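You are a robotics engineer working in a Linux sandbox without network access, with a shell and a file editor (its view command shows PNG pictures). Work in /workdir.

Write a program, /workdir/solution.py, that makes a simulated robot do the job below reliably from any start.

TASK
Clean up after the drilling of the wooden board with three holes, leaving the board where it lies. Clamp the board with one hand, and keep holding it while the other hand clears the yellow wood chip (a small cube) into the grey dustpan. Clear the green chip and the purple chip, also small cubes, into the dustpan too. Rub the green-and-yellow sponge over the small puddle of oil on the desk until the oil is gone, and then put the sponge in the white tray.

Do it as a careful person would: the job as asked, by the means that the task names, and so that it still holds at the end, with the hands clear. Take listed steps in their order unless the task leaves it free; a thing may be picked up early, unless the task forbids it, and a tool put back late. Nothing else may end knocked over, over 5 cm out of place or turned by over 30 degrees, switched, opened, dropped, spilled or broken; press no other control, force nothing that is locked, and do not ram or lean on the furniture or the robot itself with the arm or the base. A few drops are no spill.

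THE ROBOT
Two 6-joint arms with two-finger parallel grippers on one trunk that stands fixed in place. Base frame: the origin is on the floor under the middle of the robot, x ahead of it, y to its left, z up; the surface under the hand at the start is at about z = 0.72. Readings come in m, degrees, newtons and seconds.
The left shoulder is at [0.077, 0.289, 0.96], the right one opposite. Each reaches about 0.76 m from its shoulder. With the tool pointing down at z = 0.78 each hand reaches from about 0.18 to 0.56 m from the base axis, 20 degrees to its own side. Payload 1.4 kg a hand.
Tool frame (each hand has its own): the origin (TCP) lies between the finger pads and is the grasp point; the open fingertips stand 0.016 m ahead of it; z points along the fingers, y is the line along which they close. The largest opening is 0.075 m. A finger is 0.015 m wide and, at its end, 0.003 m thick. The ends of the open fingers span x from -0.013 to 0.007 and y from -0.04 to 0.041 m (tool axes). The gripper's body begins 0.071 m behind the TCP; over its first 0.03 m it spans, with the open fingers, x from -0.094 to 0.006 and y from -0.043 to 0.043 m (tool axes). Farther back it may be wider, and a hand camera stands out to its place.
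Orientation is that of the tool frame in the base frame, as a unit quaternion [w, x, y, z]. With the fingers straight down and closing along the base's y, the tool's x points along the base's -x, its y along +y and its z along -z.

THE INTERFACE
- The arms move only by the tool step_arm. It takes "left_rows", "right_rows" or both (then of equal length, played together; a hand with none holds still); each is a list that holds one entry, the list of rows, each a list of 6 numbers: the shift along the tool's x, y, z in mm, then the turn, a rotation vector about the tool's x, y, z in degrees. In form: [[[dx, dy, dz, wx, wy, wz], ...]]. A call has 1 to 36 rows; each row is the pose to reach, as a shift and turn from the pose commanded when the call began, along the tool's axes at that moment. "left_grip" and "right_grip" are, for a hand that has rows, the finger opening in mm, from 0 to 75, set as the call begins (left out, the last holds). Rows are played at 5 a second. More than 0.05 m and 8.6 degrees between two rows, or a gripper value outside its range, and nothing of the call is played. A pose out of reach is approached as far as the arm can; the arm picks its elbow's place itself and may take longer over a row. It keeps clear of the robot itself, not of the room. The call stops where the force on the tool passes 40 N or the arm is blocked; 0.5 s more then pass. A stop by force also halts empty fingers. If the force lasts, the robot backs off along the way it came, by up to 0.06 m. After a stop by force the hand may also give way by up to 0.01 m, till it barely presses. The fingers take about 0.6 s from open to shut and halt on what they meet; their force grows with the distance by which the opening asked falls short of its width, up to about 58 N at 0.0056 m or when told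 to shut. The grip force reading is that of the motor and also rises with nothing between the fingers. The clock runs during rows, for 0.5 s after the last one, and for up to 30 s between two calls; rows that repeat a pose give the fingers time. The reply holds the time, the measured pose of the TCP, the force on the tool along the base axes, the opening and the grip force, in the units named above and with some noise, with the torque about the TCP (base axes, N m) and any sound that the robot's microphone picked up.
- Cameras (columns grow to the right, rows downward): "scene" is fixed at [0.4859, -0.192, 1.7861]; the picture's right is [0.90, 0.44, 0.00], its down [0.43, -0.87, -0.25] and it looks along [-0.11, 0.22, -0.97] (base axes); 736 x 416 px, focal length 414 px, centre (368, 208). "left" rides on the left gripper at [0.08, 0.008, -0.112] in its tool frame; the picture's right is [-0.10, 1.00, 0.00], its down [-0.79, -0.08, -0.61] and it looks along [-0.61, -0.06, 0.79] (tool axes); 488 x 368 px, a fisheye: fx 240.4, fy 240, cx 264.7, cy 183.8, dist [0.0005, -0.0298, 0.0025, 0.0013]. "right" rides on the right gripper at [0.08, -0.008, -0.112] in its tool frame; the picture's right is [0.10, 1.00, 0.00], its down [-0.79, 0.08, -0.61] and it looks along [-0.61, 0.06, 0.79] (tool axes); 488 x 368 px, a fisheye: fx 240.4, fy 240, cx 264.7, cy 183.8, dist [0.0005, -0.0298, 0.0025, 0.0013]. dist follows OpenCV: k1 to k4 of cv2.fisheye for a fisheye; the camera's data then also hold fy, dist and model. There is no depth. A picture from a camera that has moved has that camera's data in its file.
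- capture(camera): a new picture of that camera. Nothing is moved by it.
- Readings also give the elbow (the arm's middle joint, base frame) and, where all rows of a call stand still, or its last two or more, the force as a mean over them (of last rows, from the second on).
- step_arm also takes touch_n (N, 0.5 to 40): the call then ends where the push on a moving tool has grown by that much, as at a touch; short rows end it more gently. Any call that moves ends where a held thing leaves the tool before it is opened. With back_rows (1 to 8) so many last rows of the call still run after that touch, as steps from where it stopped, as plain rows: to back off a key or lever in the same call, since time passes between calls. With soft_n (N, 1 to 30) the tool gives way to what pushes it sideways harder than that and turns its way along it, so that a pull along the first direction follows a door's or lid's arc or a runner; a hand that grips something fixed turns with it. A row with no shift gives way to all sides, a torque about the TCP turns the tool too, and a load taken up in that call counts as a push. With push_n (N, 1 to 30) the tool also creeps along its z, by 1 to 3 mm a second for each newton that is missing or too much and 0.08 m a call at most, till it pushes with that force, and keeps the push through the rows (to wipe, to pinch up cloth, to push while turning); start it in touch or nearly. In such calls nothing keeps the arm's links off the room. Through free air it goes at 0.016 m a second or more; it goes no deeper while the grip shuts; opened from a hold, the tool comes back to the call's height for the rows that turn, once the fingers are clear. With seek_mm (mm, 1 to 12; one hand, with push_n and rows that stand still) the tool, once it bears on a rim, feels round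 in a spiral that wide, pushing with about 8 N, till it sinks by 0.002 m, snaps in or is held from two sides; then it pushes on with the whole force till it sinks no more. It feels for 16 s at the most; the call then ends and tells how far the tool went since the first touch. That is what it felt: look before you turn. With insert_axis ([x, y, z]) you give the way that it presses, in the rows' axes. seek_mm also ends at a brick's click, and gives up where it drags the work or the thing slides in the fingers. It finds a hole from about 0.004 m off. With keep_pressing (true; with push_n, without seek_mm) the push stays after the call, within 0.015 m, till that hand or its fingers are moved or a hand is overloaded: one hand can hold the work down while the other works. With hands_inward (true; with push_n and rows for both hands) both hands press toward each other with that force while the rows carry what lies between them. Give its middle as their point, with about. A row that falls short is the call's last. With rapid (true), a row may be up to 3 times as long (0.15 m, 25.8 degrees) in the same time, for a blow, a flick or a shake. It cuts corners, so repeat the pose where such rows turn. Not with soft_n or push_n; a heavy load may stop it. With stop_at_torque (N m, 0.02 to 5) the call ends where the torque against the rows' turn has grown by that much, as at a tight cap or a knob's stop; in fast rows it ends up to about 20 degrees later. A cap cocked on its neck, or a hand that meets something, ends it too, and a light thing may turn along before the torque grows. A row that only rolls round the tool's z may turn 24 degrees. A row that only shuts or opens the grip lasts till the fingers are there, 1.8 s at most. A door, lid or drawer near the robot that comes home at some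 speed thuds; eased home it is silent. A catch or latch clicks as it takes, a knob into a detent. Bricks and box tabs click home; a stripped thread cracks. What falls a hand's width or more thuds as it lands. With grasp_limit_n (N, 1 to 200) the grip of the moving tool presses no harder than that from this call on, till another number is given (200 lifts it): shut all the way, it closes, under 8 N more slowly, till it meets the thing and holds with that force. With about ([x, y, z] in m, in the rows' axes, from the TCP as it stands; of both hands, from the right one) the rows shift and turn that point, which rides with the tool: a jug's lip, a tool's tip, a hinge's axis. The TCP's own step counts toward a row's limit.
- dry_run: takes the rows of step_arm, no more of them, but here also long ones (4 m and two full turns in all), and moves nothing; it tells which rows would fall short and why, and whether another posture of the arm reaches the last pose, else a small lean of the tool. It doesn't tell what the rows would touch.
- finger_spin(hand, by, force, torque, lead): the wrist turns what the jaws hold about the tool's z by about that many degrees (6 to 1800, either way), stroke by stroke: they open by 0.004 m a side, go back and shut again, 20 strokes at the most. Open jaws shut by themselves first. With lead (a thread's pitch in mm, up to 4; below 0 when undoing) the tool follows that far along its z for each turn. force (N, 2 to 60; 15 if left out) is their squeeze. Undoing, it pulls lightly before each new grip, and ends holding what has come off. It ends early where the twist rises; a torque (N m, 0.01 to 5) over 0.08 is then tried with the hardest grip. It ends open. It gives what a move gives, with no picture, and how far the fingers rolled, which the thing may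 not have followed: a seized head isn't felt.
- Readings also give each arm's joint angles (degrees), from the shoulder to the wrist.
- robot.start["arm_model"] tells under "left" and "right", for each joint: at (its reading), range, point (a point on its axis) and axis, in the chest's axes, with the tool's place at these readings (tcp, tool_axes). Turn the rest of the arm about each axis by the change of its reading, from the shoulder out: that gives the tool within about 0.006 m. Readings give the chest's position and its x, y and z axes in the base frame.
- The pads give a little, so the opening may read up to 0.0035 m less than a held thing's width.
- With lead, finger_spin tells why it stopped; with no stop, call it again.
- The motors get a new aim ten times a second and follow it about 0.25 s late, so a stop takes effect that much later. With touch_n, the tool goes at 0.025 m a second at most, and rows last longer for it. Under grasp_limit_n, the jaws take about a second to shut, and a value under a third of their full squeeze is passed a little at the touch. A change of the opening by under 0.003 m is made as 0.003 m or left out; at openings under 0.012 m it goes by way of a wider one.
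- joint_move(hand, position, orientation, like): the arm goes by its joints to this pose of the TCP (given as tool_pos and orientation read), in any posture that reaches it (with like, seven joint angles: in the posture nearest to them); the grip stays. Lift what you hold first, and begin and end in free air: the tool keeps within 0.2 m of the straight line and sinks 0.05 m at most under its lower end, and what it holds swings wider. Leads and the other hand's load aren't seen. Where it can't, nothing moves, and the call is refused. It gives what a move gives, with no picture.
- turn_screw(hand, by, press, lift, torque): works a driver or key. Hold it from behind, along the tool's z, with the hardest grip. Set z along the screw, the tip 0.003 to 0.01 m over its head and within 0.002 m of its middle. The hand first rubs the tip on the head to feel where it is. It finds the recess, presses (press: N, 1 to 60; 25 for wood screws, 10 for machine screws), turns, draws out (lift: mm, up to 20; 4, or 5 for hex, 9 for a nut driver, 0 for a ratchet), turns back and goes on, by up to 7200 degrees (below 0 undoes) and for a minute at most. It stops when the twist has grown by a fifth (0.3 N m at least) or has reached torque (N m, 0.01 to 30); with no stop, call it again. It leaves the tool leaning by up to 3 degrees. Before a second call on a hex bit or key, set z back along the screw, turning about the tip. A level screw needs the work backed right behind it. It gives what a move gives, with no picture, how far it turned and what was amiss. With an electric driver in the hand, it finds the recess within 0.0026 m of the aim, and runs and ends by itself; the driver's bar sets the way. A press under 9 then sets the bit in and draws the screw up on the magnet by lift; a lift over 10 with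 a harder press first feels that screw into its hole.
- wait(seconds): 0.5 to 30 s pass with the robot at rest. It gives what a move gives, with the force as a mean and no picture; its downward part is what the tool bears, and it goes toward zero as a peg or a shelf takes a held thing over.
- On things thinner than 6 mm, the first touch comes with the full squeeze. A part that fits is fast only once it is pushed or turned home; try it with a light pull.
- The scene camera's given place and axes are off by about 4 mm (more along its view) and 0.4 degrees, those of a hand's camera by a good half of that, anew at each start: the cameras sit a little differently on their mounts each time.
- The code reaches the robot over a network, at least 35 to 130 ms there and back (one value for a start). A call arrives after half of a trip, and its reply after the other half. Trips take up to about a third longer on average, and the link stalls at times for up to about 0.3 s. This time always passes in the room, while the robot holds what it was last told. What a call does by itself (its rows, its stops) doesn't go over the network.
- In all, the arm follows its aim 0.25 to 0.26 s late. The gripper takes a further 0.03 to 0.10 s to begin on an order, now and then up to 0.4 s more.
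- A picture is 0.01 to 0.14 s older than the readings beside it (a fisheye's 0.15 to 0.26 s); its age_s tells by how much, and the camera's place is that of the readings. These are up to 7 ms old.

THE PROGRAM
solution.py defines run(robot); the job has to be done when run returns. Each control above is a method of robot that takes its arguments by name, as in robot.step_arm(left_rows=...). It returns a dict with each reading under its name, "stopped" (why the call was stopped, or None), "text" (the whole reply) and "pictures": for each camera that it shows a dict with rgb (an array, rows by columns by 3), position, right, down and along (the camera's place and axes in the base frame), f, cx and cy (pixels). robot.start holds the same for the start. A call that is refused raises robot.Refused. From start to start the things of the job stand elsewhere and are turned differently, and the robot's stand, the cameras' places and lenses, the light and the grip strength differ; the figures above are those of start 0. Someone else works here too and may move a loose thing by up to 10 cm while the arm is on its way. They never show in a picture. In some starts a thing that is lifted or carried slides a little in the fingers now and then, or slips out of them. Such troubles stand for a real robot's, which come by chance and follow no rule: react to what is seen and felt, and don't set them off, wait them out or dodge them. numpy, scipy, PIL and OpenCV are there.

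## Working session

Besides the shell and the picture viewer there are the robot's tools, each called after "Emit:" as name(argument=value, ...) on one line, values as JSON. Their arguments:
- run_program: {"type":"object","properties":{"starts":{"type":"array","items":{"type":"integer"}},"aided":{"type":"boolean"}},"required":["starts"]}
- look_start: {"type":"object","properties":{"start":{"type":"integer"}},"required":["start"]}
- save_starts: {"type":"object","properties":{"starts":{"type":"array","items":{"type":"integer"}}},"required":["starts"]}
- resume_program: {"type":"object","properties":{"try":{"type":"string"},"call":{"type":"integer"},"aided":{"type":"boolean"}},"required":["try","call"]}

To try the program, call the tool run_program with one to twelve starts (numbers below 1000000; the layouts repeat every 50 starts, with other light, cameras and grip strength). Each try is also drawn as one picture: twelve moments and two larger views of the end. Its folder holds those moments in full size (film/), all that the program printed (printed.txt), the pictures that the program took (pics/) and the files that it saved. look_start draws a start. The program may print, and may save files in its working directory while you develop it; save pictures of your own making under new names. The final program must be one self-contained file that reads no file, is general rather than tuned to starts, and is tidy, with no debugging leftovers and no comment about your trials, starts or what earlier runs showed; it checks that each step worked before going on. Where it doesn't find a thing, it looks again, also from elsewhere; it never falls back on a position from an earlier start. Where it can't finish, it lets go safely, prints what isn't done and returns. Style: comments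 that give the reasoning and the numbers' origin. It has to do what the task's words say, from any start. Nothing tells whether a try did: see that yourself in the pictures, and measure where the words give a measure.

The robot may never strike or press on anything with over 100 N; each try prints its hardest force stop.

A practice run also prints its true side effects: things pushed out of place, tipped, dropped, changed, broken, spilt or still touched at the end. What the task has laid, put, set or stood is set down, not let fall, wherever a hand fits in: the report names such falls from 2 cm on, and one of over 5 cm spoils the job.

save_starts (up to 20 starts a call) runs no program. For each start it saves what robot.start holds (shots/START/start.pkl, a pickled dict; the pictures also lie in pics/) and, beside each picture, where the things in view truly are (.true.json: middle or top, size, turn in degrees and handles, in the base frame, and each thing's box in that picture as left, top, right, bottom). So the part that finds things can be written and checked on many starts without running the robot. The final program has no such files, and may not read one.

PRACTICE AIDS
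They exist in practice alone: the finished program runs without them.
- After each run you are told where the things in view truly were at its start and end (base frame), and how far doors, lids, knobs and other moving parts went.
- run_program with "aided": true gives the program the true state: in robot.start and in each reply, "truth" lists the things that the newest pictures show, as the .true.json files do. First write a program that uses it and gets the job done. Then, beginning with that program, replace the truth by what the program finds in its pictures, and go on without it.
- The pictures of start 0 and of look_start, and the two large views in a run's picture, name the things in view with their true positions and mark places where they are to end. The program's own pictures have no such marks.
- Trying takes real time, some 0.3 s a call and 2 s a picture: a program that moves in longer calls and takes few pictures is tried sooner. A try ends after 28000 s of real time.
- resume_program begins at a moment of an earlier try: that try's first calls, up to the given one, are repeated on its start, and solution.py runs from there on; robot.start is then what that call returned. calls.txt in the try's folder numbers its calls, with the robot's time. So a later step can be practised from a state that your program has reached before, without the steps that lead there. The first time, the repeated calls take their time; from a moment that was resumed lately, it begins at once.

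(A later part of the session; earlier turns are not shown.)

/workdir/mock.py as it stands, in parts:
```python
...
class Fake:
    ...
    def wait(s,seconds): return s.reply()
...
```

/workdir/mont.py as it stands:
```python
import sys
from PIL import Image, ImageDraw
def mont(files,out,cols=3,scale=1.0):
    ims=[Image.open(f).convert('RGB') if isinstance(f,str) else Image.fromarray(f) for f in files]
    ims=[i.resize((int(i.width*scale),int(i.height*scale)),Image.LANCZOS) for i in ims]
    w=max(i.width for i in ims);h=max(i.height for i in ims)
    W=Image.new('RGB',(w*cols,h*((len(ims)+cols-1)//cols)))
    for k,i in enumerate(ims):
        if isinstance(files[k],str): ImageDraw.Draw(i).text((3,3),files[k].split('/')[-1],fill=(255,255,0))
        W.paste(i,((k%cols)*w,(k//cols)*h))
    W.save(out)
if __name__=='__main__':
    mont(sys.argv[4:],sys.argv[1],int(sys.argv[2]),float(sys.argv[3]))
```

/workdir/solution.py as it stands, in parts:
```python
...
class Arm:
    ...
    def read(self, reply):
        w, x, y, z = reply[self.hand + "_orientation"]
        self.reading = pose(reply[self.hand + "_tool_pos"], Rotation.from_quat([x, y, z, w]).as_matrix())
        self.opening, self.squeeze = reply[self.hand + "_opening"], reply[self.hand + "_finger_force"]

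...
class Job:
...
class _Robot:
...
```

Emit:
run_program(starts=[1131,1132,1133,1134,1135,1136])

```text
start 1131: the program ran to its end; ended at 83 s after 46 calls; force stops 0; side effects: none; picture: runs/058_start1131/film.png
truly, at the start (base frame, m): fitting board middle [0.583, -0.143, 0.733], turned -79.0 degrees; yellow block middle [0.514, -0.157, 0.761], turned -34.0 degrees; dustpan top [0.547, 0.227, 0.725], turned -165.0 degrees; green block middle [0.346, -0.003, 0.735], turned -7.0 degrees; purple block middle [0.599, -0.035, 0.735], turned 79.0 degrees; sponge middle [0.548, -0.273, 0.736]; tray top [0.393, -0.274, 0.724], turned -103.0 degrees; sorting tray middle [0.393, -0.274, 0.736], turned -103.0 degrees; dustpan middle [0.584, 0.237, 0.752], turned -165.0 degrees
truly, at the end (base frame, m): fitting board middle [0.583, -0.143, 0.733], turned -79.0 degrees; yellow block middle [0.514, -0.157, 0.761], turned -34.0 degrees; dustpan top [0.547, 0.227, 0.725], turned -165.0 degrees; green block middle [0.346, -0.003, 0.735], turned -7.0 degrees; purple block middle [0.599, -0.035, 0.735], turned 79.0 degrees; sponge middle [0.395, -0.267, 0.74]; tray top [0.393, -0.274, 0.724], turned -103.0 degrees; USB cable middle [0.361, 0.66, 0.722]; sorting tray middle [0.393, -0.274, 0.736], turned -103.0 degrees; USB cable connector middle [0.366, 0.669, 0.723], turned 0.0 degrees; USB cable connector middle [0.307, 0.718, 0.723], turned 180.0 degrees; dustpan middle [0.584, 0.237, 0.752], turned -165.0 degrees
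truly, parts that move: top black filing cabinet drawer slides from 0 (shut) to 415 (open) mm: 0 at the start, 0 to 0 on the way, 0 at the end
STAND side 74
Setback: dropped
["the oil isn't wiped up"]

start 1132: the program ran to its end; ended at 82 s after 46 calls; force stops 0; side effects: none; picture: runs/058_start1132/film.png
truly, at the start (base frame, m): fitting board middle [0.521, -0.103, 0.733], turned 99.0 degrees; yellow block middle [0.59, -0.093, 0.761], turned 144.0 degrees; dustpan top [0.518, 0.236, 0.725], turned 168.0 degrees; green block middle [0.389, 0.024, 0.735], turned 97.0 degrees; purple block middle [0.593, -0.022, 0.735], turned 90.0 degrees; sponge middle [0.615, -0.275, 0.736]; tray top [0.358, -0.288, 0.724], turned -2.0 degrees; sorting tray middle [0.358, -0.288, 0.736], turned -2.0 degrees; dustpan middle [0.555, 0.228, 0.752], turned 168.0 degrees
truly, at the end (base frame, m): fitting board middle [0.521, -0.103, 0.733], turned 99.0 degrees; yellow block middle [0.59, -0.093, 0.761], turned 144.0 degrees; dustpan top [0.518, 0.236, 0.725], turned 168.0 degrees; green block middle [0.389, 0.024, 0.735], turned 97.0 degrees; purple block middle [0.593, -0.022, 0.735], turned 90.0 degrees; sponge middle [0.355, -0.286, 0.74]; tray top [0.359, -0.288, 0.724], turned -2.0 degrees; sorting tray middle [0.359, -0.288, 0.736], turned -2.0 degrees; USB cable middle [0.311, 0.66, 0.722]; USB cable connector middle [0.316, 0.67, 0.723], turned 0.0 degrees; dustpan middle [0.555, 0.228, 0.752], turned 168.0 degrees; ream of paper middle [0.62, 0.57, 0.746], turned 170.0 degrees
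truly, parts that move: top black filing cabinet drawer slides from 0 (shut) to 415 (open) mm: 0 at the start, 0 to 0 on the way, 0 at the end
STAND side 80
Setback: dropped
["the oil isn't wiped up"]

start 1133: the program ran to its end; ended at 122 s after 68 calls; force stops 0; side effects: none; picture: runs/058_start1133/film.png
truly, at the start (base frame, m): fitting board middle [0.59, -0.022, 0.733], turned -108.0 degrees; yellow block middle [0.523, -0.001, 0.761], turned -63.0 degrees; dustpan top [0.632, 0.324, 0.725], turned 180.0 degrees; green block middle [0.34, 0.034, 0.735], turned 71.0 degrees; purple block middle [0.714, 0.146, 0.735], turned 25.0 degrees; sponge middle [0.594, -0.212, 0.736]; tray top [0.38, -0.261, 0.724], turned 16.0 degrees; sorting tray middle [0.38, -0.261, 0.736], turned 16.0 degrees; dustpan middle [0.67, 0.323, 0.752], turned 180.0 degrees
truly, at the end (base frame, m): fitting board middle [0.59, -0.022, 0.733], turned -108.0 degrees; yellow block middle [0.523, -0.001, 0.761], turned -63.0 degrees; dustpan top [0.632, 0.324, 0.725], turned 180.0 degrees; green block middle [0.34, 0.034, 0.735], turned 71.0 degrees; purple block middle [0.714, 0.146, 0.735], turned 25.0 degrees; sponge middle [0.393, -0.261, 0.74]; tray top [0.38, -0.261, 0.724], turned 16.0 degrees; sorting tray middle [0.38, -0.261, 0.736], turned 16.0 degrees; USB cable middle [0.361, 0.71, 0.722]; USB cable connector middle [0.366, 0.719, 0.723], turned 0.0 degrees
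truly, parts that move: top black filing cabinet drawer slides from 0 (shut) to 415 (open) mm: 0 at the start, 0 to 0 on the way, 0 at the end
STAND end 20
Setback: dropped
["the oil isn't wiped up"]

start 1134: the program ran to its end; ended at 123 s after 65 calls; force stops 0; side effects: none; picture: runs/058_start1134/film.png
truly, at the start (base frame, m): fitting board middle [0.53, -0.04, 0.733], turned 180.0 degrees; yellow block middle [0.53, 0.03, 0.761], turned -135.0 degrees; dustpan top [0.589, 0.257, 0.725], turned -4.0 degrees; green block middle [0.359, 0.006, 0.735], turned 106.0 degrees; purple block middle [0.615, 0.013, 0.735], turned 105.0 degrees; sponge middle [0.588, -0.237, 0.736]; tray top [0.415, -0.279, 0.724], turned 90.0 degrees; sorting tray middle [0.415, -0.279, 0.736], turned 90.0 degrees; dustpan middle [0.551, 0.26, 0.752], turned -4.0 degrees
truly, at the end (base frame, m): fitting board middle [0.53, -0.04, 0.733], turned 180.0 degrees; yellow block middle [0.53, 0.03, 0.761], turned -135.0 degrees; dustpan top [0.589, 0.257, 0.725], turned -4.0 degrees; green block middle [0.359, 0.006, 0.735], turned 106.0 degrees; purple block middle [0.615, 0.013, 0.735], turned 105.0 degrees; sponge middle [0.429, -0.283, 0.74]; tray top [0.415, -0.279, 0.724], turned 90.0 degrees; USB cable middle [0.361, 0.66, 0.722]; USB cable connector middle [0.366, 0.669, 0.723], turned 0.0 degrees; sorting tray middle [0.415, -0.279, 0.736], turned 90.0 degrees
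truly, parts that move: top black filing cabinet drawer slides from 0 (shut) to 415 (open) mm: 0 at the start, 0 to 0 on the way, 0 at the end
STAND end 8
Setback: dropped
["the oil isn't wiped up"]

start 1135: the program crashed; ended at 25 s after 17 calls; force stops 0; side effects: sponge is still touched; picture: runs/058_start1135/film.png
truly, at the start (base frame, m): fitting board middle [0.446, -0.102, 0.733], turned 3.0 degrees; yellow block middle [0.45, -0.172, 0.761], turned 48.0 degrees; dustpan top [0.446, 0.191, 0.725], turned 8.0 degrees; green block middle [0.302, -0.008, 0.735], turned -50.0 degrees; purple block middle [0.531, -0.074, 0.735], turned -153.0 degrees; sponge middle [0.505, -0.277, 0.736]; tray top [0.272, -0.337, 0.724], turned 87.0 degrees; sorting tray middle [0.272, -0.337, 0.736], turned 87.0 degrees; dustpan middle [0.409, 0.185, 0.752], turned 8.0 degrees; eraser middle [0.7, -0.1, 0.726], turned 180.0 degrees
truly, at the end (base frame, m): fitting board middle [0.446, -0.102, 0.733], turned 3.0 degrees; yellow block middle [0.45, -0.172, 0.761], turned 48.0 degrees; dustpan top [0.446, 0.191, 0.725], turned 8.0 degrees; green block middle [0.302, -0.008, 0.735], turned -50.0 degrees; purple block middle [0.531, -0.074, 0.735], turned -153.0 degrees; sponge middle [0.504, -0.277, 0.781]; tray top [0.272, -0.337, 0.724], turned 87.0 degrees; sorting tray middle [0.272, -0.337, 0.736], turned 87.0 degrees; eraser middle [0.7, -0.1, 0.726], turned 180.0 degrees; USB cable middle [0.261, 0.61, 0.722]; USB cable connector middle [0.266, 0.62, 0.723], turned 0.0 degrees; USB cable connector middle [0.207, 0.668, 0.723], turned 180.0 degrees; ream of paper middle [0.57, 0.52, 0.746], turned 170.0 degrees; dustpan middle [0.409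, 0.185, 0.752], turned 8.0 degrees
truly, parts that move: top black filing cabinet drawer slides from 0 (shut) to 415 (open) mm: 0 at the start, 0 to 0 on the way, 0 at the end
STAND end 0
Traceback (most recent call last):
  File "solution.py", line 1919, in run
    job.travel(arm, hover_of(o[0])); arm.hover = hover_of(o[0])
                             ~^^^
IndexError: list index out of range

start 1136: the program ran to its end; ended at 138 s after 82 calls; force stops 0; side effects: none; picture: runs/058_start1136/film.png
truly, at the start (base frame, m): fitting board middle [0.513, -0.011, 0.733], turned -91.0 degrees; yellow block middle [0.443, -0.01, 0.761], turned -46.0 degrees; dustpan top [0.624, 0.22, 0.725], turned -177.0 degrees; green block middle [0.42, 0.086, 0.735], turned 141.0 degrees; purple block middle [0.647, -0.006, 0.735], turned -34.0 degrees; sponge middle [0.614, -0.168, 0.736]; tray top [0.329, -0.291, 0.724], turned 173.0 degrees; sorting tray middle [0.329, -0.291, 0.736], turned 173.0 degrees
truly, at the end (base frame, m): fitting board middle [0.513, -0.011, 0.733], turned -91.0 degrees; yellow block middle [0.443, -0.01, 0.761], turned -46.0 degrees; dustpan top [0.624, 0.22, 0.725], turned -177.0 degrees; green block middle [0.42, 0.086, 0.735], turned 141.0 degrees; purple block middle [0.647, -0.006, 0.735], turned -34.0 degrees; sponge middle [0.329, -0.295, 0.74]; tray top [0.329, -0.291, 0.724], turned 173.0 degrees; sorting tray middle [0.329, -0.291, 0.736], turned 173.0 degrees; USB cable middle [0.311, 0.66, 0.722]; ream of paper middle [0.62, 0.57, 0.746], turned 170.0 degrees
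truly, parts that move: top black filing cabinet drawer slides from 0 (shut) to 415 (open) mm: 0 at the start, 0 to 0 on the way, 0 at the end
STAND end 11
Setback: dropped
["the oil isn't wiped up"]
```

```bash
cd /workdir; for d in runs/058_*; do echo $d $(grep -h "DRAWN sponge on\|sight sponge on" $d/log.txt | cut -c1-90 | tr '\n' ';'); done; python3 mont.py v/a.png 4 0.6 $(for n in 1131 1133 1134 1136; do ls runs/058_start$n/film/* | sed -n '4p;5p;6p;7p'; done)
```

```text
runs/058_start1131
runs/058_start1132
runs/058_start1133 sight sponge on its end [ 6.6 -15.7 0. ] -2.5 dz -13.4 tilt [ 0.4 -0.3] share 0.60;sight sponge on its end [-2.3 -0.6 0. ] 0.1 dz 1.4 tilt [-0.1 0.7] share 0.50;DRAWN sponge on its end [-0.058 0.015 0. ];
runs/058_start1134 sight sponge on its end [-3.7 5.3 0. ] -3.0 dz -7.5 tilt [0.3 0.5] share 0.76;sight sponge on its end [ 2.7 -0.2 0. ] 0.2 dz 3.6 tilt [ 0.1 -0.3] share 0.85;DRAWN sponge on its end [-0.058 0.015 0. ];
runs/058_start1135
runs/058_start1136 sight sponge on its end [-1.3 1. 0. ] 1.9 dz -0.8 tilt [-1. -0.6] share 0.92;sight sponge on its end [ 3.3 -3.8 0. ] -0.7 dz 2.8 tilt [-0.4 -1.8] share 0.87;DRAWN sponge on its end [-0.043 0.079 0. ];
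```

View /workdir/v/a.png

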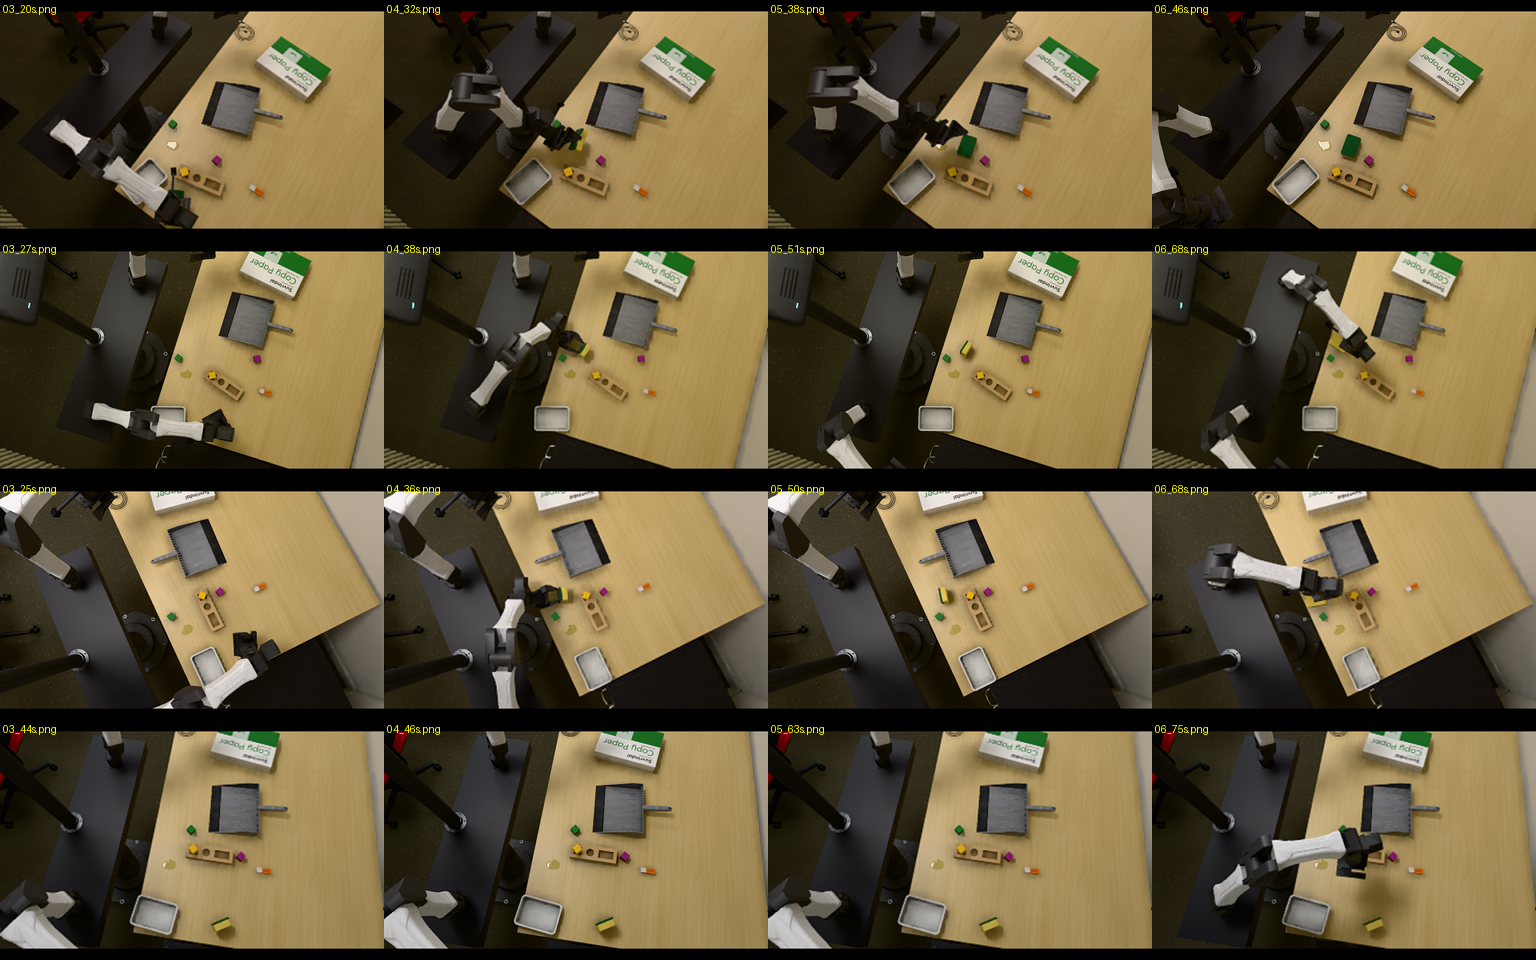

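```bash
cd /workdir; cat > devsrc/res.py <<'E'


# ---- DEV ONLY: goes on from a resumed moment
def run(robot):
    import pickle
    r = _Robot(robot)
    r.start = pickle.load(open("/workdir/shots/823/start.pkl", "rb"))
    job = Job(r)
    reply = r.wait(seconds=0.5)
    for arm in job.arms:
        arm.read(reply)
    job.run()
E
cat src/*.py devsrc/res.py > solution.py
```

```text
(no output)
```

Emit:
resume_program(try="050_start823", call=110)

```text
start 823: the program ran to its end; ended at 332 s after 78 calls; force stops 0; side effects: none; picture: runs/059_start823/film.png
truly, at the start (base frame, m): fitting board middle [0.505, -0.07, 0.733], turned 89.0 degrees; yellow block middle [0.575, -0.072, 0.761], turned 134.0 degrees; dustpan top [0.381, 0.282, 0.725], turned 179.0 degrees; green block middle [0.297, 0.095, 0.735], turned 179.0 degrees; purple block middle [0.564, 0.054, 0.735], turned -9.0 degrees; sponge middle [0.452, -0.317, 0.736]; tray top [0.301, -0.288, 0.724], turned 100.0 degrees; dustpan middle [0.419, 0.282, 0.752], turned 179.0 degrees; sorting tray middle [0.301, -0.288, 0.736], turned 100.0 degrees; eraser middle [0.7, -0.05, 0.726], turned 180.0 degrees
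truly, at the end (base frame, m): fitting board middle [0.506, -0.071, 0.733], turned 89.0 degrees; yellow block middle [0.384, 0.29, 0.739], turned 104.0 degrees; dustpan top [0.381, 0.282, 0.725], turned 179.0 degrees; green block middle [0.393, 0.24, 0.739], turned -12.0 degrees; purple block middle [0.378, 0.344, 0.739], turned 74.0 degrees; sponge middle [0.304, -0.282, 0.74]; tray top [0.301, -0.288, 0.724], turned 100.0 degrees; sorting tray middle [0.301, -0.288, 0.736], turned 100.0 degrees; USB cable middle [0.261, 0.66, 0.722]; dustpan middle [0.419, 0.282, 0.752], turned 179.0 degrees; ream of paper middle [0.57, 0.57, 0.746], turned 170.0 degrees
truly, parts that move: top black filing cabinet drawer slides from 0 (shut) to 415 (open) mm: 0 at the start, 0 to 0 on the way, 0 at the end
Setback: no hand has a way to take the sponge to the tray
The job is done.
```

```bash
cd /workdir; grep -v "^  \[.*n[0-9]* at" runs/059_start823/log.txt | cut -c1-230 | head -40
```

```text
  [2] capture scene
survey boa(0.502 -0.071 0.720 88) pan(0.377 0.280 0.720 179) tra(0.296 -0.287 0.720 100) yel(0.381 0.288 0.725 16) gre(0.389 0.239 0.725 75) pur(0.375 0.343 0.725 75) unseen {'sponge'} oil [ 0.2945493  -0.08007984] clutter 4
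  [3] capture scene
survey boa(0.501 -0.071 0.720 88) pan(0.377 0.280 0.720 179) tra(0.295 -0.287 0.720 100) yel(0.381 0.288 0.725 15) gre(0.389 0.239 0.725 75) pur(0.375 0.343 0.725 74) unseen {'sponge'} oil [ 0.2945493  -0.08007984] clutter 4
  [5] capture left
sight foam NONE None
sight sponge NONE None
  [7] capture left
sight foam NONE 0.5518382344217527
sight sponge NONE 0.5518382344217527
  [9] capture left
sight foam NONE None
sight sponge NONE None
  [11] capture left
sight foam NONE 0.4743015927634216
sight sponge NONE 0.4743015927634216
  [14] capture right
plan right sponge inf 0.0s None None
plan left sponge inf 0.3s None None
## Setback: no hand has a way to take the sponge to the tray
RECOVER 1
  [17] capture scene
survey boa(0.501 -0.071 0.720 88) pan(0.377 0.280 0.720 179) tra(0.296 -0.287 0.720 100) yel(0.381 0.288 0.725 15) gre(0.389 0.239 0.725 75) pur(0.375 0.343 0.725 75) spo(0.426 0.334 0.725 64) unseen {'sponge'} oil [ 0.2945493  -0
  [19] capture right
sight sponge on its side [12.1 -3.2  0. ] -1.6 dz -11.3 tilt [-1.7  2.6] share 0.90
  [22] capture right
sight sponge on its side [-2.  -1.9  0. ] -0.0 dz 2.8 tilt [-1.   1.5] share 0.95
  [25] capture right
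sight sponge on its side [ 0.2 -0.3  0. ] -0.1 dz -2.8 tilt [ 0.2 -0. ] share 0.82
arrived sponge on its side error [-10.   5. -11.]
DRAWN sponge on its side [ 0.069  0.03  -0.   ]
  [33] capture scene
survey boa(0.501 -0.071 0.720 88) pan(0.377 0.280 0.720 179) tra(0.296 -0.287 0.720 100) yel(0.381 0.288 0.725 15) gre(0.389 0.240 0.725 75) pur(0.375 0.343 0.725 76) spo(0.480 -0.291 0.720 114) unseen set() oil [ 0.2945493  -0.08
plan right sponge 1.2 0.1s pick 0.1 [ 0.479 -0.287  0.749] h-66 l5 c0 partner 0.0 [0.271 0.472 0.98 ] h+20 l0 c0 gap 520
  [35] capture right
sight sponge [6.3 4.5 0. ] -1.9 dz -2.3 tilt [-1.8  1.1] share 1.00
  [38] capture right
sight sponge [-4.7 -0.8  0. ] -0.4 dz 1.9 tilt [-0.1  1.7] share 0.98
  [40] capture right
sight sponge [ 0.1 -0.5  0. ] 0.2 dz -1.8 tilt [-0.3  0.7] share 0.98
```

```bash
cd /workdir; diff -u old/src_049/c_vis.py src/c_vis.py | grep '^[+-]' ; diff -u old/src_049/f_job.py src/f_job.py | grep '^[+-]'; cat src/[a-f]*.py > solution.py; python3 -m pyflakes solution.py 2>&1 | head; awk 'length>140' solution.py | wc -l; wc -l solution.py; mkdir -p old/src_060; cp src/*.py old/src_060/
```

```text
--- old/src_049/c_vis.py	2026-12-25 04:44:28.508811807 +0000
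+++ src/c_vis.py	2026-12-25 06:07:06.079089725 +0000
+STANDING = {"sponge on its side": (0.09, 0.032, 0.06), "sponge on its end": (0.06, 0.032, 0.09)}     # as a fall may leave it
-CONTRAST = dict(yellow=(0.2, 0.85, -1), green=(-1, 0, 0), purple=(0, -1, 0), sponge=(-1, 0, 0), foam=(0, 1, -1),
+CONTRAST = dict(yellow=(0.2, 0.85, -1), green=(-1, 0, 0), purple=(0, -1, 0), sponge=(-1.3, 1, 0), foam=(0, 1, -1),
+for posture, size in STANDING.items():        # both of its layers show
+    HULL[posture], PATCH[posture] = corners(*size[:2], 0, size[2]), ((0, 0, size[2] / 2), 0.004)
+    SYMMETRY[posture], CONTRAST[posture] = 180, (-1, 2, -1)
+    def finger_offset(self, mount, opening):
+        """How far the black fingers show beside their given place, along their line of closing.
+        Their sloping inner edges tell, where the desk behind them is bright."""
+        shifts = np.arange(-0.007, 0.007, 0.0002)[:, None, None] * [0, 1, 0]
+        found = []
+        for side in (1, -1):
+            edge = np.linspace([-0.008, side * opening / 2, 0.012], [-0.032, side * opening / 2, -0.02], 20) + shifts
+            behind, finger = (sample(self.image, self.project(edge + [0, side * d, 0], mount))[..., 1] for d in (-0.001, 0.001))
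+            step = np.clip(behind - finger, 0, 1).mean(1)
+            if step.max() > 0.15:
+                found.append(shifts[step.argmax(), 0])
+        return np.mean(found or [np.zeros(3)], 0)
+
+        if name in STANDING:
+            return self.colour("sponge") | self.colour("foam")
-        Gives its place and the camera's true pose, or None. A find rates up to 2.5, a little more where expected,
-        and has to rate least."""
+        Gives its place, the camera's true pose and a rating, or None. A find rates up to 2.5, a little more
+        where expected, and has to rate least."""
-                    found.append((score + share + 0.5 * in_view + trust, place, camera))
+                    found.append((place, camera, score + share + 0.5 * in_view + trust))
-        if not found or found[0][0] < 2.35:
+        if not found or found[0][2] < 2.35:
-        rating, *best = max(found, key=lambda entry: entry[0], default=[-1])
-        return best if rating >= least else None
+        return max((entry for entry in found if entry[2] >= least), key=lambda entry: entry[2], default=None)
--- old/src_049/f_job.py	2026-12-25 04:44:28.508828527 +0000
+++ src/f_job.py	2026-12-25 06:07:06.079462856 +0000
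-        T = self.sight(arm, name, stance, again=True, needed=sum(alike([stance], T)[0] for T in self.tried) < 2)
-        arm.hover = shifted(T, stance.way)
-        arm.settle(shifted(T, 0.5 * stance.way), 0.004)
+        needed = sum(alike([stance], T)[0] for T in self.tried) < 2
+        for look in range(1 if name in CHIPS else 3):            # the open fingers clear the wider things by 6 mm only
+            T = self.sight(arm, name, stance, again=True, needed=needed and not look)
+            arm.hover, halfway = shifted(T, stance.way), shifted(T, 0.5 * stance.way)
+            centred = abs((inv(halfway) @ arm.at)[1, 3]) < 0.002
+            arm.settle(halfway, 0.004 if centred or name in CHIPS else 0.002)
+            if centred:
+                break
-        shifts = strokes(heading, carried(stance.T, arm.tool_balls()), self.boxes(), aside)
+        berth = max(MARGIN - 0.005 * self.rubs, 0.005)           # nearer to other things only while oil is left
+        shifts = strokes(heading, carried(stance.T, arm.tool_balls()), self.boxes(), aside, berth)
+    def tip_over(self, name):
+        options = []
+        for arm in self.arms:
+            arm.attend(name)
+            options += [(arm, stance) for stance in topplings(arm, name, self.things[name], self.boxes(name))]
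+        if not options:
+            raise Setback(f"no hand gets to the {name}")
+        arm, stance = options[self.costs([stance for _, stance in options]).argmin()]
+        self.draw_near(arm, name, stance)
+
+    def locate_sponge(self):
+        """Finds the sponge and the tray. After a setback the sponge may stand on an edge; then it is laid flat."""
+        if self.setbacks and not self.carrier("sponge"):
+            finds = {name: self.scene.find(name, self.things, least=2.0) for name in ("sponge", *STANDING)}
+            name = max(finds, key=lambda name: finds[name][2] if finds[name] else 0)
+            self.things = {other: place for other, place in self.things.items() if other not in STANDING}
+            if name in STANDING:
+                self.things.pop("sponge", None)
+                self.things[name] = finds[name][0]
+                self.clutter = self.scene.clutter(self.things)
+                self.tip_over(name)
+        self.locate("sponge", "tray")
+
-            self.locate("sponge", "tray")
+            self.locate_sponge()
-        self.locate("sponge", "tray")
+        self.locate_sponge()
python3.13: No module named pyflakes
6
1783 solution.py
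```

Emit:
run_program(starts=[837,838,839,840,841,842,843,844,845,846,847,848])

```text
start 837: the program ran to its end; ended at 254 s after 132 calls; force stops 0; side effects: none; picture: runs/060_start837/film.png
truly, at the start (base frame, m): fitting board middle [0.582, -0.113, 0.733], turned 96.0 degrees; yellow block middle [0.652, -0.106, 0.761], turned 141.0 degrees; dustpan top [0.604, 0.237, 0.725], turned -178.0 degrees; green block middle [0.299, 0.015, 0.735], turned 63.0 degrees; purple block middle [0.575, -0.018, 0.735], turned -17.0 degrees; sponge middle [0.598, -0.235, 0.736]; tray top [0.305, -0.28, 0.724], turned 99.0 degrees; sorting tray middle [0.305, -0.28, 0.736], turned 99.0 degrees; dustpan middle [0.642, 0.238, 0.752], turned -178.0 degrees
truly, at the end (base frame, m): fitting board middle [0.586, -0.113, 0.733], turned 95.0 degrees; yellow block middle [0.604, 0.236, 0.739], turned -152.0 degrees; dustpan top [0.604, 0.236, 0.725], turned -178.0 degrees; green block middle [0.595, 0.3, 0.739], turned -180.0 degrees; purple block middle [0.605, 0.176, 0.739], turned -60.0 degrees; sponge middle [0.309, -0.286, 0.74]; tray top [0.305, -0.28, 0.724], turned 99.0 degrees; sorting tray middle [0.305, -0.28, 0.736], turned 99.0 degrees; ream of paper middle [0.62, 0.57, 0.746], turned 170.0 degrees
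truly, parts that move: top black filing cabinet drawer slides from 0 (shut) to 415 (open) mm: 0 at the start, 0 to 0 on the way, 0 at the end
The job is done.

start 838: the program ran to its end; ended at 237 s after 128 calls; force stops 0; side effects: none; picture: runs/060_start838/film.png
truly, at the start (base frame, m): fitting board middle [0.545, -0.097, 0.733], turned -120.0 degrees; yellow block middle [0.484, -0.062, 0.761], turned -75.0 degrees; dustpan top [0.493, 0.245, 0.725], turned 157.0 degrees; green block middle [0.279, 0.048, 0.735], turned 43.0 degrees; purple block middle [0.644, 0.016, 0.735], turned -163.0 degrees; sponge middle [0.604, -0.296, 0.736]; tray top [0.339, -0.258, 0.724], turned -173.0 degrees; sorting tray middle [0.339, -0.258, 0.736], turned -173.0 degrees; dustpan middle [0.527, 0.23, 0.752], turned 157.0 degrees
truly, at the end (base frame, m): fitting board middle [0.543, -0.097, 0.733], turned -120.0 degrees; yellow block middle [0.489, 0.246, 0.739], turned -15.0 degrees; dustpan top [0.492, 0.245, 0.725], turned 157.0 degrees; green block middle [0.516, 0.302, 0.739], turned -105.0 degrees; purple block middle [0.471, 0.197, 0.739], turned 89.0 degrees; sponge middle [0.341, -0.257, 0.74]; tray top [0.339, -0.258, 0.724], turned -173.0 degrees; USB cable middle [0.311, 0.66, 0.722]; USB cable connector middle [0.316, 0.67, 0.723], turned 0.0 degrees; sorting tray middle [0.339, -0.258, 0.736], turned -173.0 degrees; dustpan middle [0.527, 0.23, 0.752], turned 157.0 degrees; ream of paper middle [0.62, 0.57, 0.746], turned 170.0 degrees
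truly, parts that move: top black filing cabinet drawer slides from 0 (shut) to 415 (open) mm: 0 at the start, 0 to 0 on the way, 0 at the end; pedestal top drawer slides from 0 (shut) to 400 (open) mm: 0 at the start, 0 to 0 on the way, 0 at the end
The job is done.

start 839: the program ran to its end; ended at 297 s after 151 calls; force stops 0; side effects: none; picture: runs/060_start839/film.png
truly, at the start (base frame, m): fitting board middle [0.488, -0.038, 0.733], turned 3.0 degrees; yellow block middle [0.492, -0.108, 0.761], turned 48.0 degrees; dustpan top [0.491, 0.238, 0.725], turned -13.0 degrees; green block middle [0.387, 0.002, 0.735], turned -85.0 degrees; purple block middle [0.687, -0.008, 0.735], turned 176.0 degrees; sponge middle [0.525, -0.271, 0.736]; tray top [0.342, -0.312, 0.724], turned -167.0 degrees; sorting tray middle [0.342, -0.312, 0.736], turned -167.0 degrees; dustpan middle [0.454, 0.247, 0.752], turned -13.0 degrees; eraser middle [0.75, -0.05, 0.726], turned 180.0 degrees
truly, at the end (base frame, m): fitting board middle [0.488, -0.038, 0.733], turned 3.0 degrees; yellow block middle [0.498, 0.237, 0.739], turned 121.0 degrees; dustpan top [0.491, 0.24, 0.725], turned -13.0 degrees; green block middle [0.502, 0.318, 0.739], turned -45.0 degrees; purple block middle [0.478, 0.181, 0.739], turned 76.0 degrees; sponge middle [0.35, -0.311, 0.74]; tray top [0.342, -0.312, 0.724], turned -167.0 degrees; sorting tray middle [0.342, -0.312, 0.736], turned -167.0 degrees; USB cable middle [0.311, 0.66, 0.722]; USB cable connector middle [0.316, 0.67, 0.723], turned 0.0 degrees; USB cable connector middle [0.257, 0.718, 0.723], turned 180.0 degrees; dustpan middle [0.454, 0.249, 0.752], turned -13.0 degrees; ream of paper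 middle [0.62, 0.57, 0.746], turned 170.0 degrees
truly, parts that move: top black filing cabinet drawer slides from 0 (shut) to 415 (open) mm: 0 at the start, 0 to 0 on the way, 0 at the end
Setback: as the left hand sees the purple, it can't get there this way
Setback: the pan has been moved
The job is done.

start 840: the program ran to its end; ended at 248 s after 132 calls; force stops 0; side effects: none; picture: runs/060_start840/film.png
truly, at the start (base frame, m): fitting board middle [0.471, -0.018, 0.733], turned 8.0 degrees; yellow block middle [0.48, -0.088, 0.761], turned 53.0 degrees; dustpan top [0.441, 0.281, 0.725], turned -164.0 degrees; green block middle [0.34, 0.051, 0.735], turned -62.0 degrees; purple block middle [0.625, 0.033, 0.735], turned -176.0 degrees; sponge middle [0.608, -0.088, 0.736]; tray top [0.325, -0.248, 0.724], turned -30.0 degrees; sorting tray middle [0.325, -0.248, 0.736], turned -30.0 degrees; dustpan middle [0.478, 0.291, 0.752], turned -164.0 degrees
truly, at the end (base frame, m): fitting board middle [0.472, -0.02, 0.733], turned 7.0 degrees; yellow block middle [0.445, 0.283, 0.739], turned -179.0 degrees; dustpan top [0.444, 0.281, 0.725], turned -164.0 degrees; green block middle [0.462, 0.224, 0.739], turned -90.0 degrees; purple block middle [0.425, 0.351, 0.739], turned 120.0 degrees; sponge middle [0.332, -0.249, 0.74]; tray top [0.326, -0.248, 0.724], turned -30.0 degrees; sorting tray middle [0.326, -0.248, 0.736], turned -30.0 degrees; dustpan middle [0.48, 0.291, 0.752], turned -164.0 degrees; USB cable middle [0.311, 0.71, 0.722]; USB cable connector middle [0.316, 0.72, 0.723], turned 0.0 degrees; ream of paper middle [0.62, 0.62, 0.746], turned 170.0 degrees
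truly, parts that move: top black filing cabinet drawer slides from 0 (shut) to 415 (open) mm: 0 at the start, 0 to 0 on the way, 0 at the end
The job is done.

start 841: the program ran to its end; ended at 234 s after 125 calls; force stops 0; side effects: none; picture: runs/060_start841/film.png
truly, at the start (base frame, m): fitting board middle [0.501, -0.048, 0.733], turned 102.0 degrees; yellow block middle [0.57, -0.034, 0.761], turned 147.0 degrees; dustpan top [0.443, 0.274, 0.725], turned 171.0 degrees; green block middle [0.312, 0.083, 0.735], turned 154.0 degrees; purple block middle [0.588, 0.084, 0.735], turned -71.0 degrees; sponge middle [0.498, -0.208, 0.736]; tray top [0.306, -0.19, 0.724], turned -171.0 degrees; sorting tray middle [0.306, -0.19, 0.736], turned -171.0 degrees; dustpan middle [0.48, 0.268, 0.752], turned 171.0 degrees
truly, at the end (base frame, m): fitting board middle [0.501, -0.049, 0.733], turned 101.0 degrees; yellow block middle [0.453, 0.281, 0.739], turned 89.0 degrees; dustpan top [0.449, 0.274, 0.725], turned 170.0 degrees; green block middle [0.444, 0.237, 0.739], turned 180.0 degrees; purple block middle [0.462, 0.327, 0.739], turned -14.0 degrees; sponge middle [0.314, -0.184, 0.74]; tray top [0.306, -0.19, 0.724], turned -171.0 degrees; USB cable middle [0.261, 0.71, 0.722]; dustpan middle [0.487, 0.268, 0.752], turned 170.0 degrees; sorting tray middle [0.306, -0.19, 0.736], turned -171.0 degrees; ream of paper middle [0.57, 0.62, 0.746], turned 170.0 degrees
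truly, parts that move: top black filing cabinet drawer slides from 0 (shut) to 415 (open) mm: 0 at the start, 0 to 0 on the way, 0 at the end
The job is done.

start 842: the program ran to its end; ended at 240 s after 121 calls; force stops 0; side effects: none; picture: runs/060_start842/film.png
truly, at the start (base frame, m): fitting board middle [0.48, -0.04, 0.733], turned 180.0 degrees; yellow block middle [0.48, 0.03, 0.761], turned -135.0 degrees; dustpan top [0.523, 0.207, 0.725], turned -90.0 degrees; green block middle [0.326, 0.044, 0.735], turned -135.0 degrees; purple block middle [0.603, 0.006, 0.735], turned 89.0 degrees; sponge middle [0.557, -0.248, 0.736]; tray top [0.324, -0.288, 0.724], turned 99.0 degrees; sorting tray middle [0.324, -0.288, 0.736], turned 99.0 degrees; dustpan middle [0.523, 0.245, 0.752], turned -90.0 degrees
truly, at the end (base frame, m): fitting board middle [0.481, -0.04, 0.733], turned -180.0 degrees; yellow block middle [0.521, 0.21, 0.739], turned 152.0 degrees; dustpan top [0.524, 0.209, 0.725], turned -90.0 degrees; green block middle [0.582, 0.213, 0.739], turned -154.0 degrees; purple block middle [0.455, 0.211, 0.739], turned 60.0 degrees; sponge middle [0.324, -0.28, 0.74]; tray top [0.324, -0.288, 0.724], turned 99.0 degrees; sorting tray middle [0.324, -0.288, 0.736], turned 99.0 degrees; USB cable middle [0.311, 0.66, 0.722]; USB cable connector middle [0.316, 0.67, 0.723], turned 0.0 degrees; ream of paper middle [0.62, 0.57, 0.746], turned 170.0 degrees
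truly, parts that move: top black filing cabinet drawer slides from 0 (shut) to 415 (open) mm: 0 at the start, 0 to 0 on the way, 0 at the end; pedestal top drawer slides from 0 (shut) to 400 (open) mm: 0 at the start, 0 to 0 on the way, 0 at the end
The job is done.

start 843: the program ran to its end; ended at 304 s after 155 calls; force stops 0; side effects: none; picture: runs/060_start843/film.png
truly, at the start (base frame, m): fitting board middle [0.572, -0.134, 0.733], turned 147.0 degrees; yellow block middle [0.61, -0.075, 0.761], turned -168.0 degrees; dustpan top [0.635, 0.248, 0.725], turned -13.0 degrees; green block middle [0.368, 0.096, 0.735], turned 32.0 degrees; purple block middle [0.722, 0.039, 0.735], turned 87.0 degrees; sponge middle [0.603, -0.326, 0.736]; tray top [0.376, -0.296, 0.724], turned -31.0 degrees; sorting tray middle [0.376, -0.296, 0.736], turned -31.0 degrees; dustpan middle [0.598, 0.257, 0.752], turned -13.0 degrees
truly, at the end (base frame, m): fitting board middle [0.573, -0.135, 0.733], turned 148.0 degrees; yellow block middle [0.643, 0.246, 0.739], turned -122.0 degrees; dustpan top [0.637, 0.247, 0.725], turned -13.0 degrees; green block middle [0.59, 0.211, 0.738], turned 76.0 degrees; purple block middle [0.634, 0.176, 0.739], turned 76.0 degrees; sponge middle [0.377, -0.299, 0.74]; tray top [0.376, -0.296, 0.724], turned -31.0 degrees; sorting tray middle [0.376, -0.296, 0.736], turned -31.0 degrees; USB cable middle [0.361, 0.66, 0.722]; USB cable connector middle [0.366, 0.669, 0.723], turned 0.0 degrees; USB cable connector middle [0.307, 0.718, 0.723], turned 180.0 degrees
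truly, parts that move: top black filing cabinet drawer slides from 0 (shut) to 415 (open) mm: 0 at the start, 0 to 0 on the way, 0 at the end
Setback: as the left hand sees the purple, it can't get there this way
The job is done.

start 844: the program ran to its end; ended at 257 s after 137 calls; force stops 0; side effects: none; picture: runs/060_start844/film.png
truly, at the start (base frame, m): fitting board middle [0.5, -0.021, 0.733], turned -10.0 degrees; yellow block middle [0.488, -0.09, 0.761], turned 35.0 degrees; dustpan top [0.479, 0.316, 0.725], turned 96.0 degrees; green block middle [0.299, 0.081, 0.735], turned 46.0 degrees; purple block middle [0.654, 0.122, 0.735], turned -4.0 degrees; sponge middle [0.516, -0.207, 0.736]; tray top [0.33, -0.172, 0.724], turned -23.0 degrees; sorting tray middle [0.33, -0.172, 0.736], turned -23.0 degrees; dustpan middle [0.483, 0.278, 0.752], turned 96.0 degrees
truly, at the end (base frame, m): fitting board middle [0.5, -0.021, 0.733], turned -10.0 degrees; yellow block middle [0.479, 0.314, 0.739], turned 149.0 degrees; dustpan top [0.479, 0.316, 0.725], turned 96.0 degrees; green block middle [0.409, 0.307, 0.739], turned 119.0 degrees; purple block middle [0.54, 0.321, 0.739], turned 15.0 degrees; sponge middle [0.334, -0.173, 0.74]; tray top [0.33, -0.172, 0.724], turned -23.0 degrees; dustpan middle [0.483, 0.278, 0.752], turned 96.0 degrees; sorting tray middle [0.33, -0.172, 0.736], turned -23.0 degrees; ream of paper middle [0.62, 0.62, 0.746], turned 170.0 degrees
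truly, parts that move: top black filing cabinet drawer slides from 0 (shut) to 415 (open) mm: 0 at the start, 0 to 0 on the way, 0 at the end
The job is done.

start 845: the program ran to its end; ended at 243 s after 127 calls; force stops 0; side effects: none; picture: runs/060_start845/film.png
truly, at the start (base frame, m): fitting board middle [0.549, -0.146, 0.733], turned 144.0 degrees; yellow block middle [0.59, -0.089, 0.761], turned -171.0 degrees; dustpan top [0.48, 0.2, 0.725], turned 0.0 degrees; green block middle [0.306, 0.02, 0.735], turned -93.0 degrees; purple block middle [0.626, 0.027, 0.735], turned -166.0 degrees; sponge middle [0.465, -0.33, 0.736]; tray top [0.314, -0.277, 0.724], turned -109.0 degrees; sorting tray middle [0.314, -0.277, 0.736], turned -109.0 degrees; dustpan middle [0.442, 0.2, 0.752], turned 0.0 degrees
truly, at the end (base frame, m): fitting board middle [0.55, -0.147, 0.733], turned 143.0 degrees; yellow block middle [0.477, 0.204, 0.739], turned 150.0 degrees; dustpan top [0.484, 0.201, 0.725], turned 0.0 degrees; green block middle [0.489, 0.138, 0.739], turned -61.0 degrees; purple block middle [0.484, 0.276, 0.739], turned 104.0 degrees; sponge middle [0.311, -0.283, 0.74]; tray top [0.314, -0.277, 0.724], turned -109.0 degrees; sorting tray middle [0.314, -0.277, 0.736], turned -109.0 degrees; USB cable middle [0.311, 0.66, 0.722]; USB cable connector middle [0.316, 0.67, 0.723], turned 0.0 degrees; dustpan middle [0.447, 0.201, 0.752], turned 0.0 degrees; ream of paper middle [0.62, 0.57, 0.746], turned 170.0 degrees
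truly, parts that move: top black filing cabinet drawer slides from 0 (shut) to 415 (open) mm: 0 at the start, 0 to 0 on the way, 0 at the end; pedestal top drawer slides from 0 (shut) to 400 (open) mm: 0 at the start, 0 to 0 on the way, 0 at the end
The job is done.

start 846: the program ran to its end; ended at 257 s after 135 calls; force stops 0; side effects: none; picture: runs/060_start846/film.png
truly, at the start (base frame, m): fitting board middle [0.493, -0.141, 0.733], turned -116.0 degrees; yellow block middle [0.43, -0.111, 0.761], turned -71.0 degrees; dustpan top [0.518, 0.132, 0.725], turned -168.0 degrees; green block middle [0.218, -0.019, 0.735], turned -175.0 degrees; purple block middle [0.631, -0.056, 0.735], turned 121.0 degrees; sponge middle [0.513, -0.292, 0.736]; tray top [0.281, -0.357, 0.724], turned 159.0 degrees; sorting tray middle [0.281, -0.357, 0.736], turned 159.0 degrees; dustpan middle [0.555, 0.14, 0.752], turned -168.0 degrees
truly, at the end (base frame, m): fitting board middle [0.491, -0.14, 0.733], turned -116.0 degrees; yellow block middle [0.519, 0.135, 0.739], turned -1.0 degrees; dustpan top [0.52, 0.134, 0.725], turned -168.0 degrees; green block middle [0.476, 0.192, 0.739], turned 60.0 degrees; purple block middle [0.511, 0.068, 0.739], turned 88.0 degrees; sponge middle [0.294, -0.341, 0.74]; tray top [0.283, -0.351, 0.724], turned 159.0 degrees; sorting tray middle [0.283, -0.351, 0.736], turned 159.0 degrees; USB cable middle [0.261, 0.61, 0.722]; USB cable connector middle [0.266, 0.62, 0.723], turned 0.0 degrees; ream of paper middle [0.57, 0.52, 0.746], turned 170.0 degrees
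truly, parts that move: top black filing cabinet drawer slides from 0 (shut) to 415 (open) mm: 0 at the start, 0 to 0 on the way, 0 at the end
The job is done.

start 847: the program ran to its end; ended at 239 s after 120 calls; force stops 0; side effects: none; picture: runs/060_start847/film.png
truly, at the start (base frame, m): fitting board middle [0.43, -0.04, 0.733], turned 180.0 degrees; yellow block middle [0.43, 0.03, 0.761], turned -135.0 degrees; dustpan top [0.435, 0.225, 0.725], turned -8.0 degrees; green block middle [0.229, -0.015, 0.735], turned 177.0 degrees; purple block middle [0.511, -0.126, 0.735], turned -85.0 degrees; sponge middle [0.473, -0.243, 0.736]; tray top [0.299, -0.288, 0.724], turned 66.0 degrees; dustpan middle [0.398, 0.23, 0.752], turned -8.0 degrees; sorting tray middle [0.299, -0.288, 0.736], turned 66.0 degrees
truly, at the end (base frame, m): fitting board middle [0.43, -0.04, 0.733], turned 180.0 degrees; yellow block middle [0.438, 0.224, 0.739], turned 134.0 degrees; dustpan top [0.435, 0.224, 0.725], turned -8.0 degrees; green block middle [0.422, 0.159, 0.739], turned 179.0 degrees; purple block middle [0.449, 0.297, 0.739], turned -92.0 degrees; sponge middle [0.3, -0.288, 0.74]; tray top [0.299, -0.288, 0.724], turned 66.0 degrees; sorting tray middle [0.299, -0.288, 0.736], turned 66.0 degrees; dustpan middle [0.398, 0.23, 0.752], turned -8.0 degrees; ream of paper middle [0.57, 0.57, 0.746], turned 170.0 degrees
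truly, parts that move: top black filing cabinet drawer slides from 0 (shut) to 415 (open) mm: 0 at the start, 0 to 0 on the way, 0 at the end
The job is done.

start 848: the program ran to its end; ended at 242 s after 129 calls; force stops 0; side effects: none; picture: runs/060_start848/film.png
truly, at the start (base frame, m): fitting board middle [0.529, -0.102, 0.733], turned -89.0 degrees; yellow block middle [0.459, -0.103, 0.761], turned -44.0 degrees; dustpan top [0.454, 0.268, 0.725], turned -5.0 degrees; green block middle [0.3, 0.022, 0.735], turned -32.0 degrees; purple block middle [0.579, -0.01, 0.735], turned 176.0 degrees; sponge middle [0.512, -0.318, 0.736]; tray top [0.324, -0.253, 0.724], turned -60.0 degrees; sorting tray middle [0.324, -0.253, 0.736], turned -60.0 degrees; dustpan middle [0.416, 0.271, 0.752], turned -5.0 degrees
truly, at the end (base frame, m): fitting board middle [0.528, -0.102, 0.733], turned -89.0 degrees; yellow block middle [0.46, 0.265, 0.739], turned 32.0 degrees; dustpan top [0.46, 0.267, 0.725], turned -5.0 degrees; green block middle [0.457, 0.207, 0.739], turned 1.0 degrees; purple block middle [0.468, 0.32, 0.739], turned -103.0 degrees; sponge middle [0.326, -0.251, 0.74]; tray top [0.324, -0.253, 0.724], turned -60.0 degrees; USB cable middle [0.311, 0.66, 0.722]; sorting tray middle [0.324, -0.253, 0.736], turned -60.0 degrees; USB cable connector middle [0.316, 0.67, 0.723], turned 0.0 degrees; USB cable connector middle [0.257, 0.718, 0.723], turned 180.0 degrees; dustpan middle [0.423, 0.27, 0.752], turned -5.0 degrees; ream of paper middle [0.62, 0.57, 0.746], turned 170.0 degrees
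truly, parts that move: top black filing cabinet drawer slides from 0 (shut) to 415 (open) mm: 0 at the start, 0 to 0 on the way, 0 at the end
The job is done.
```

```bash
cd /workdir; cat oilcheck.py; export OMP_NUM_THREADS=1 OPENBLAS_NUM_THREADS=1; python3 oilcheck.py 060
```

```text
"""oilcheck.py run_number : first and last scene picture round the puddle, and the last hand view"""
import sys,glob
for f in ('a_base','b_arm','c_vis','d_plan'): exec(open(f'src/{f}.py').read())
exec(open('dev.py').read())
ims=[]
for d in sorted(sum([glob.glob(f'runs/{r}*') for r in sys.argv[1:]],[])):
    n=int(d.split('start')[1]);fs=sorted(glob.glob(d+'/pics/*scene.png'))
    v=View(loadpic(fs[1]));th=true_things(n);o=v.oil(th)
    if o is None: o=pickle.load(open("oiltruth.pkl","rb"))[n%50];print("oil unseen",n)
    c=o;u,w=v.project([*c,DESK]).astype(int)
    for f in (fs[1],fs[-1]):
        im=np.ascontiguousarray(cv2.resize(loadpic(f)['rgb'][max(w-28,0):w+28,max(u-32,0):u+32],(160,140),interpolation=cv2.INTER_CUBIC))
        cv2.putText(im,str(n),(2,12),0,0.45,(255,0,0));ims.append(im)
mont(ims,'v/oil.png',8,1)
```

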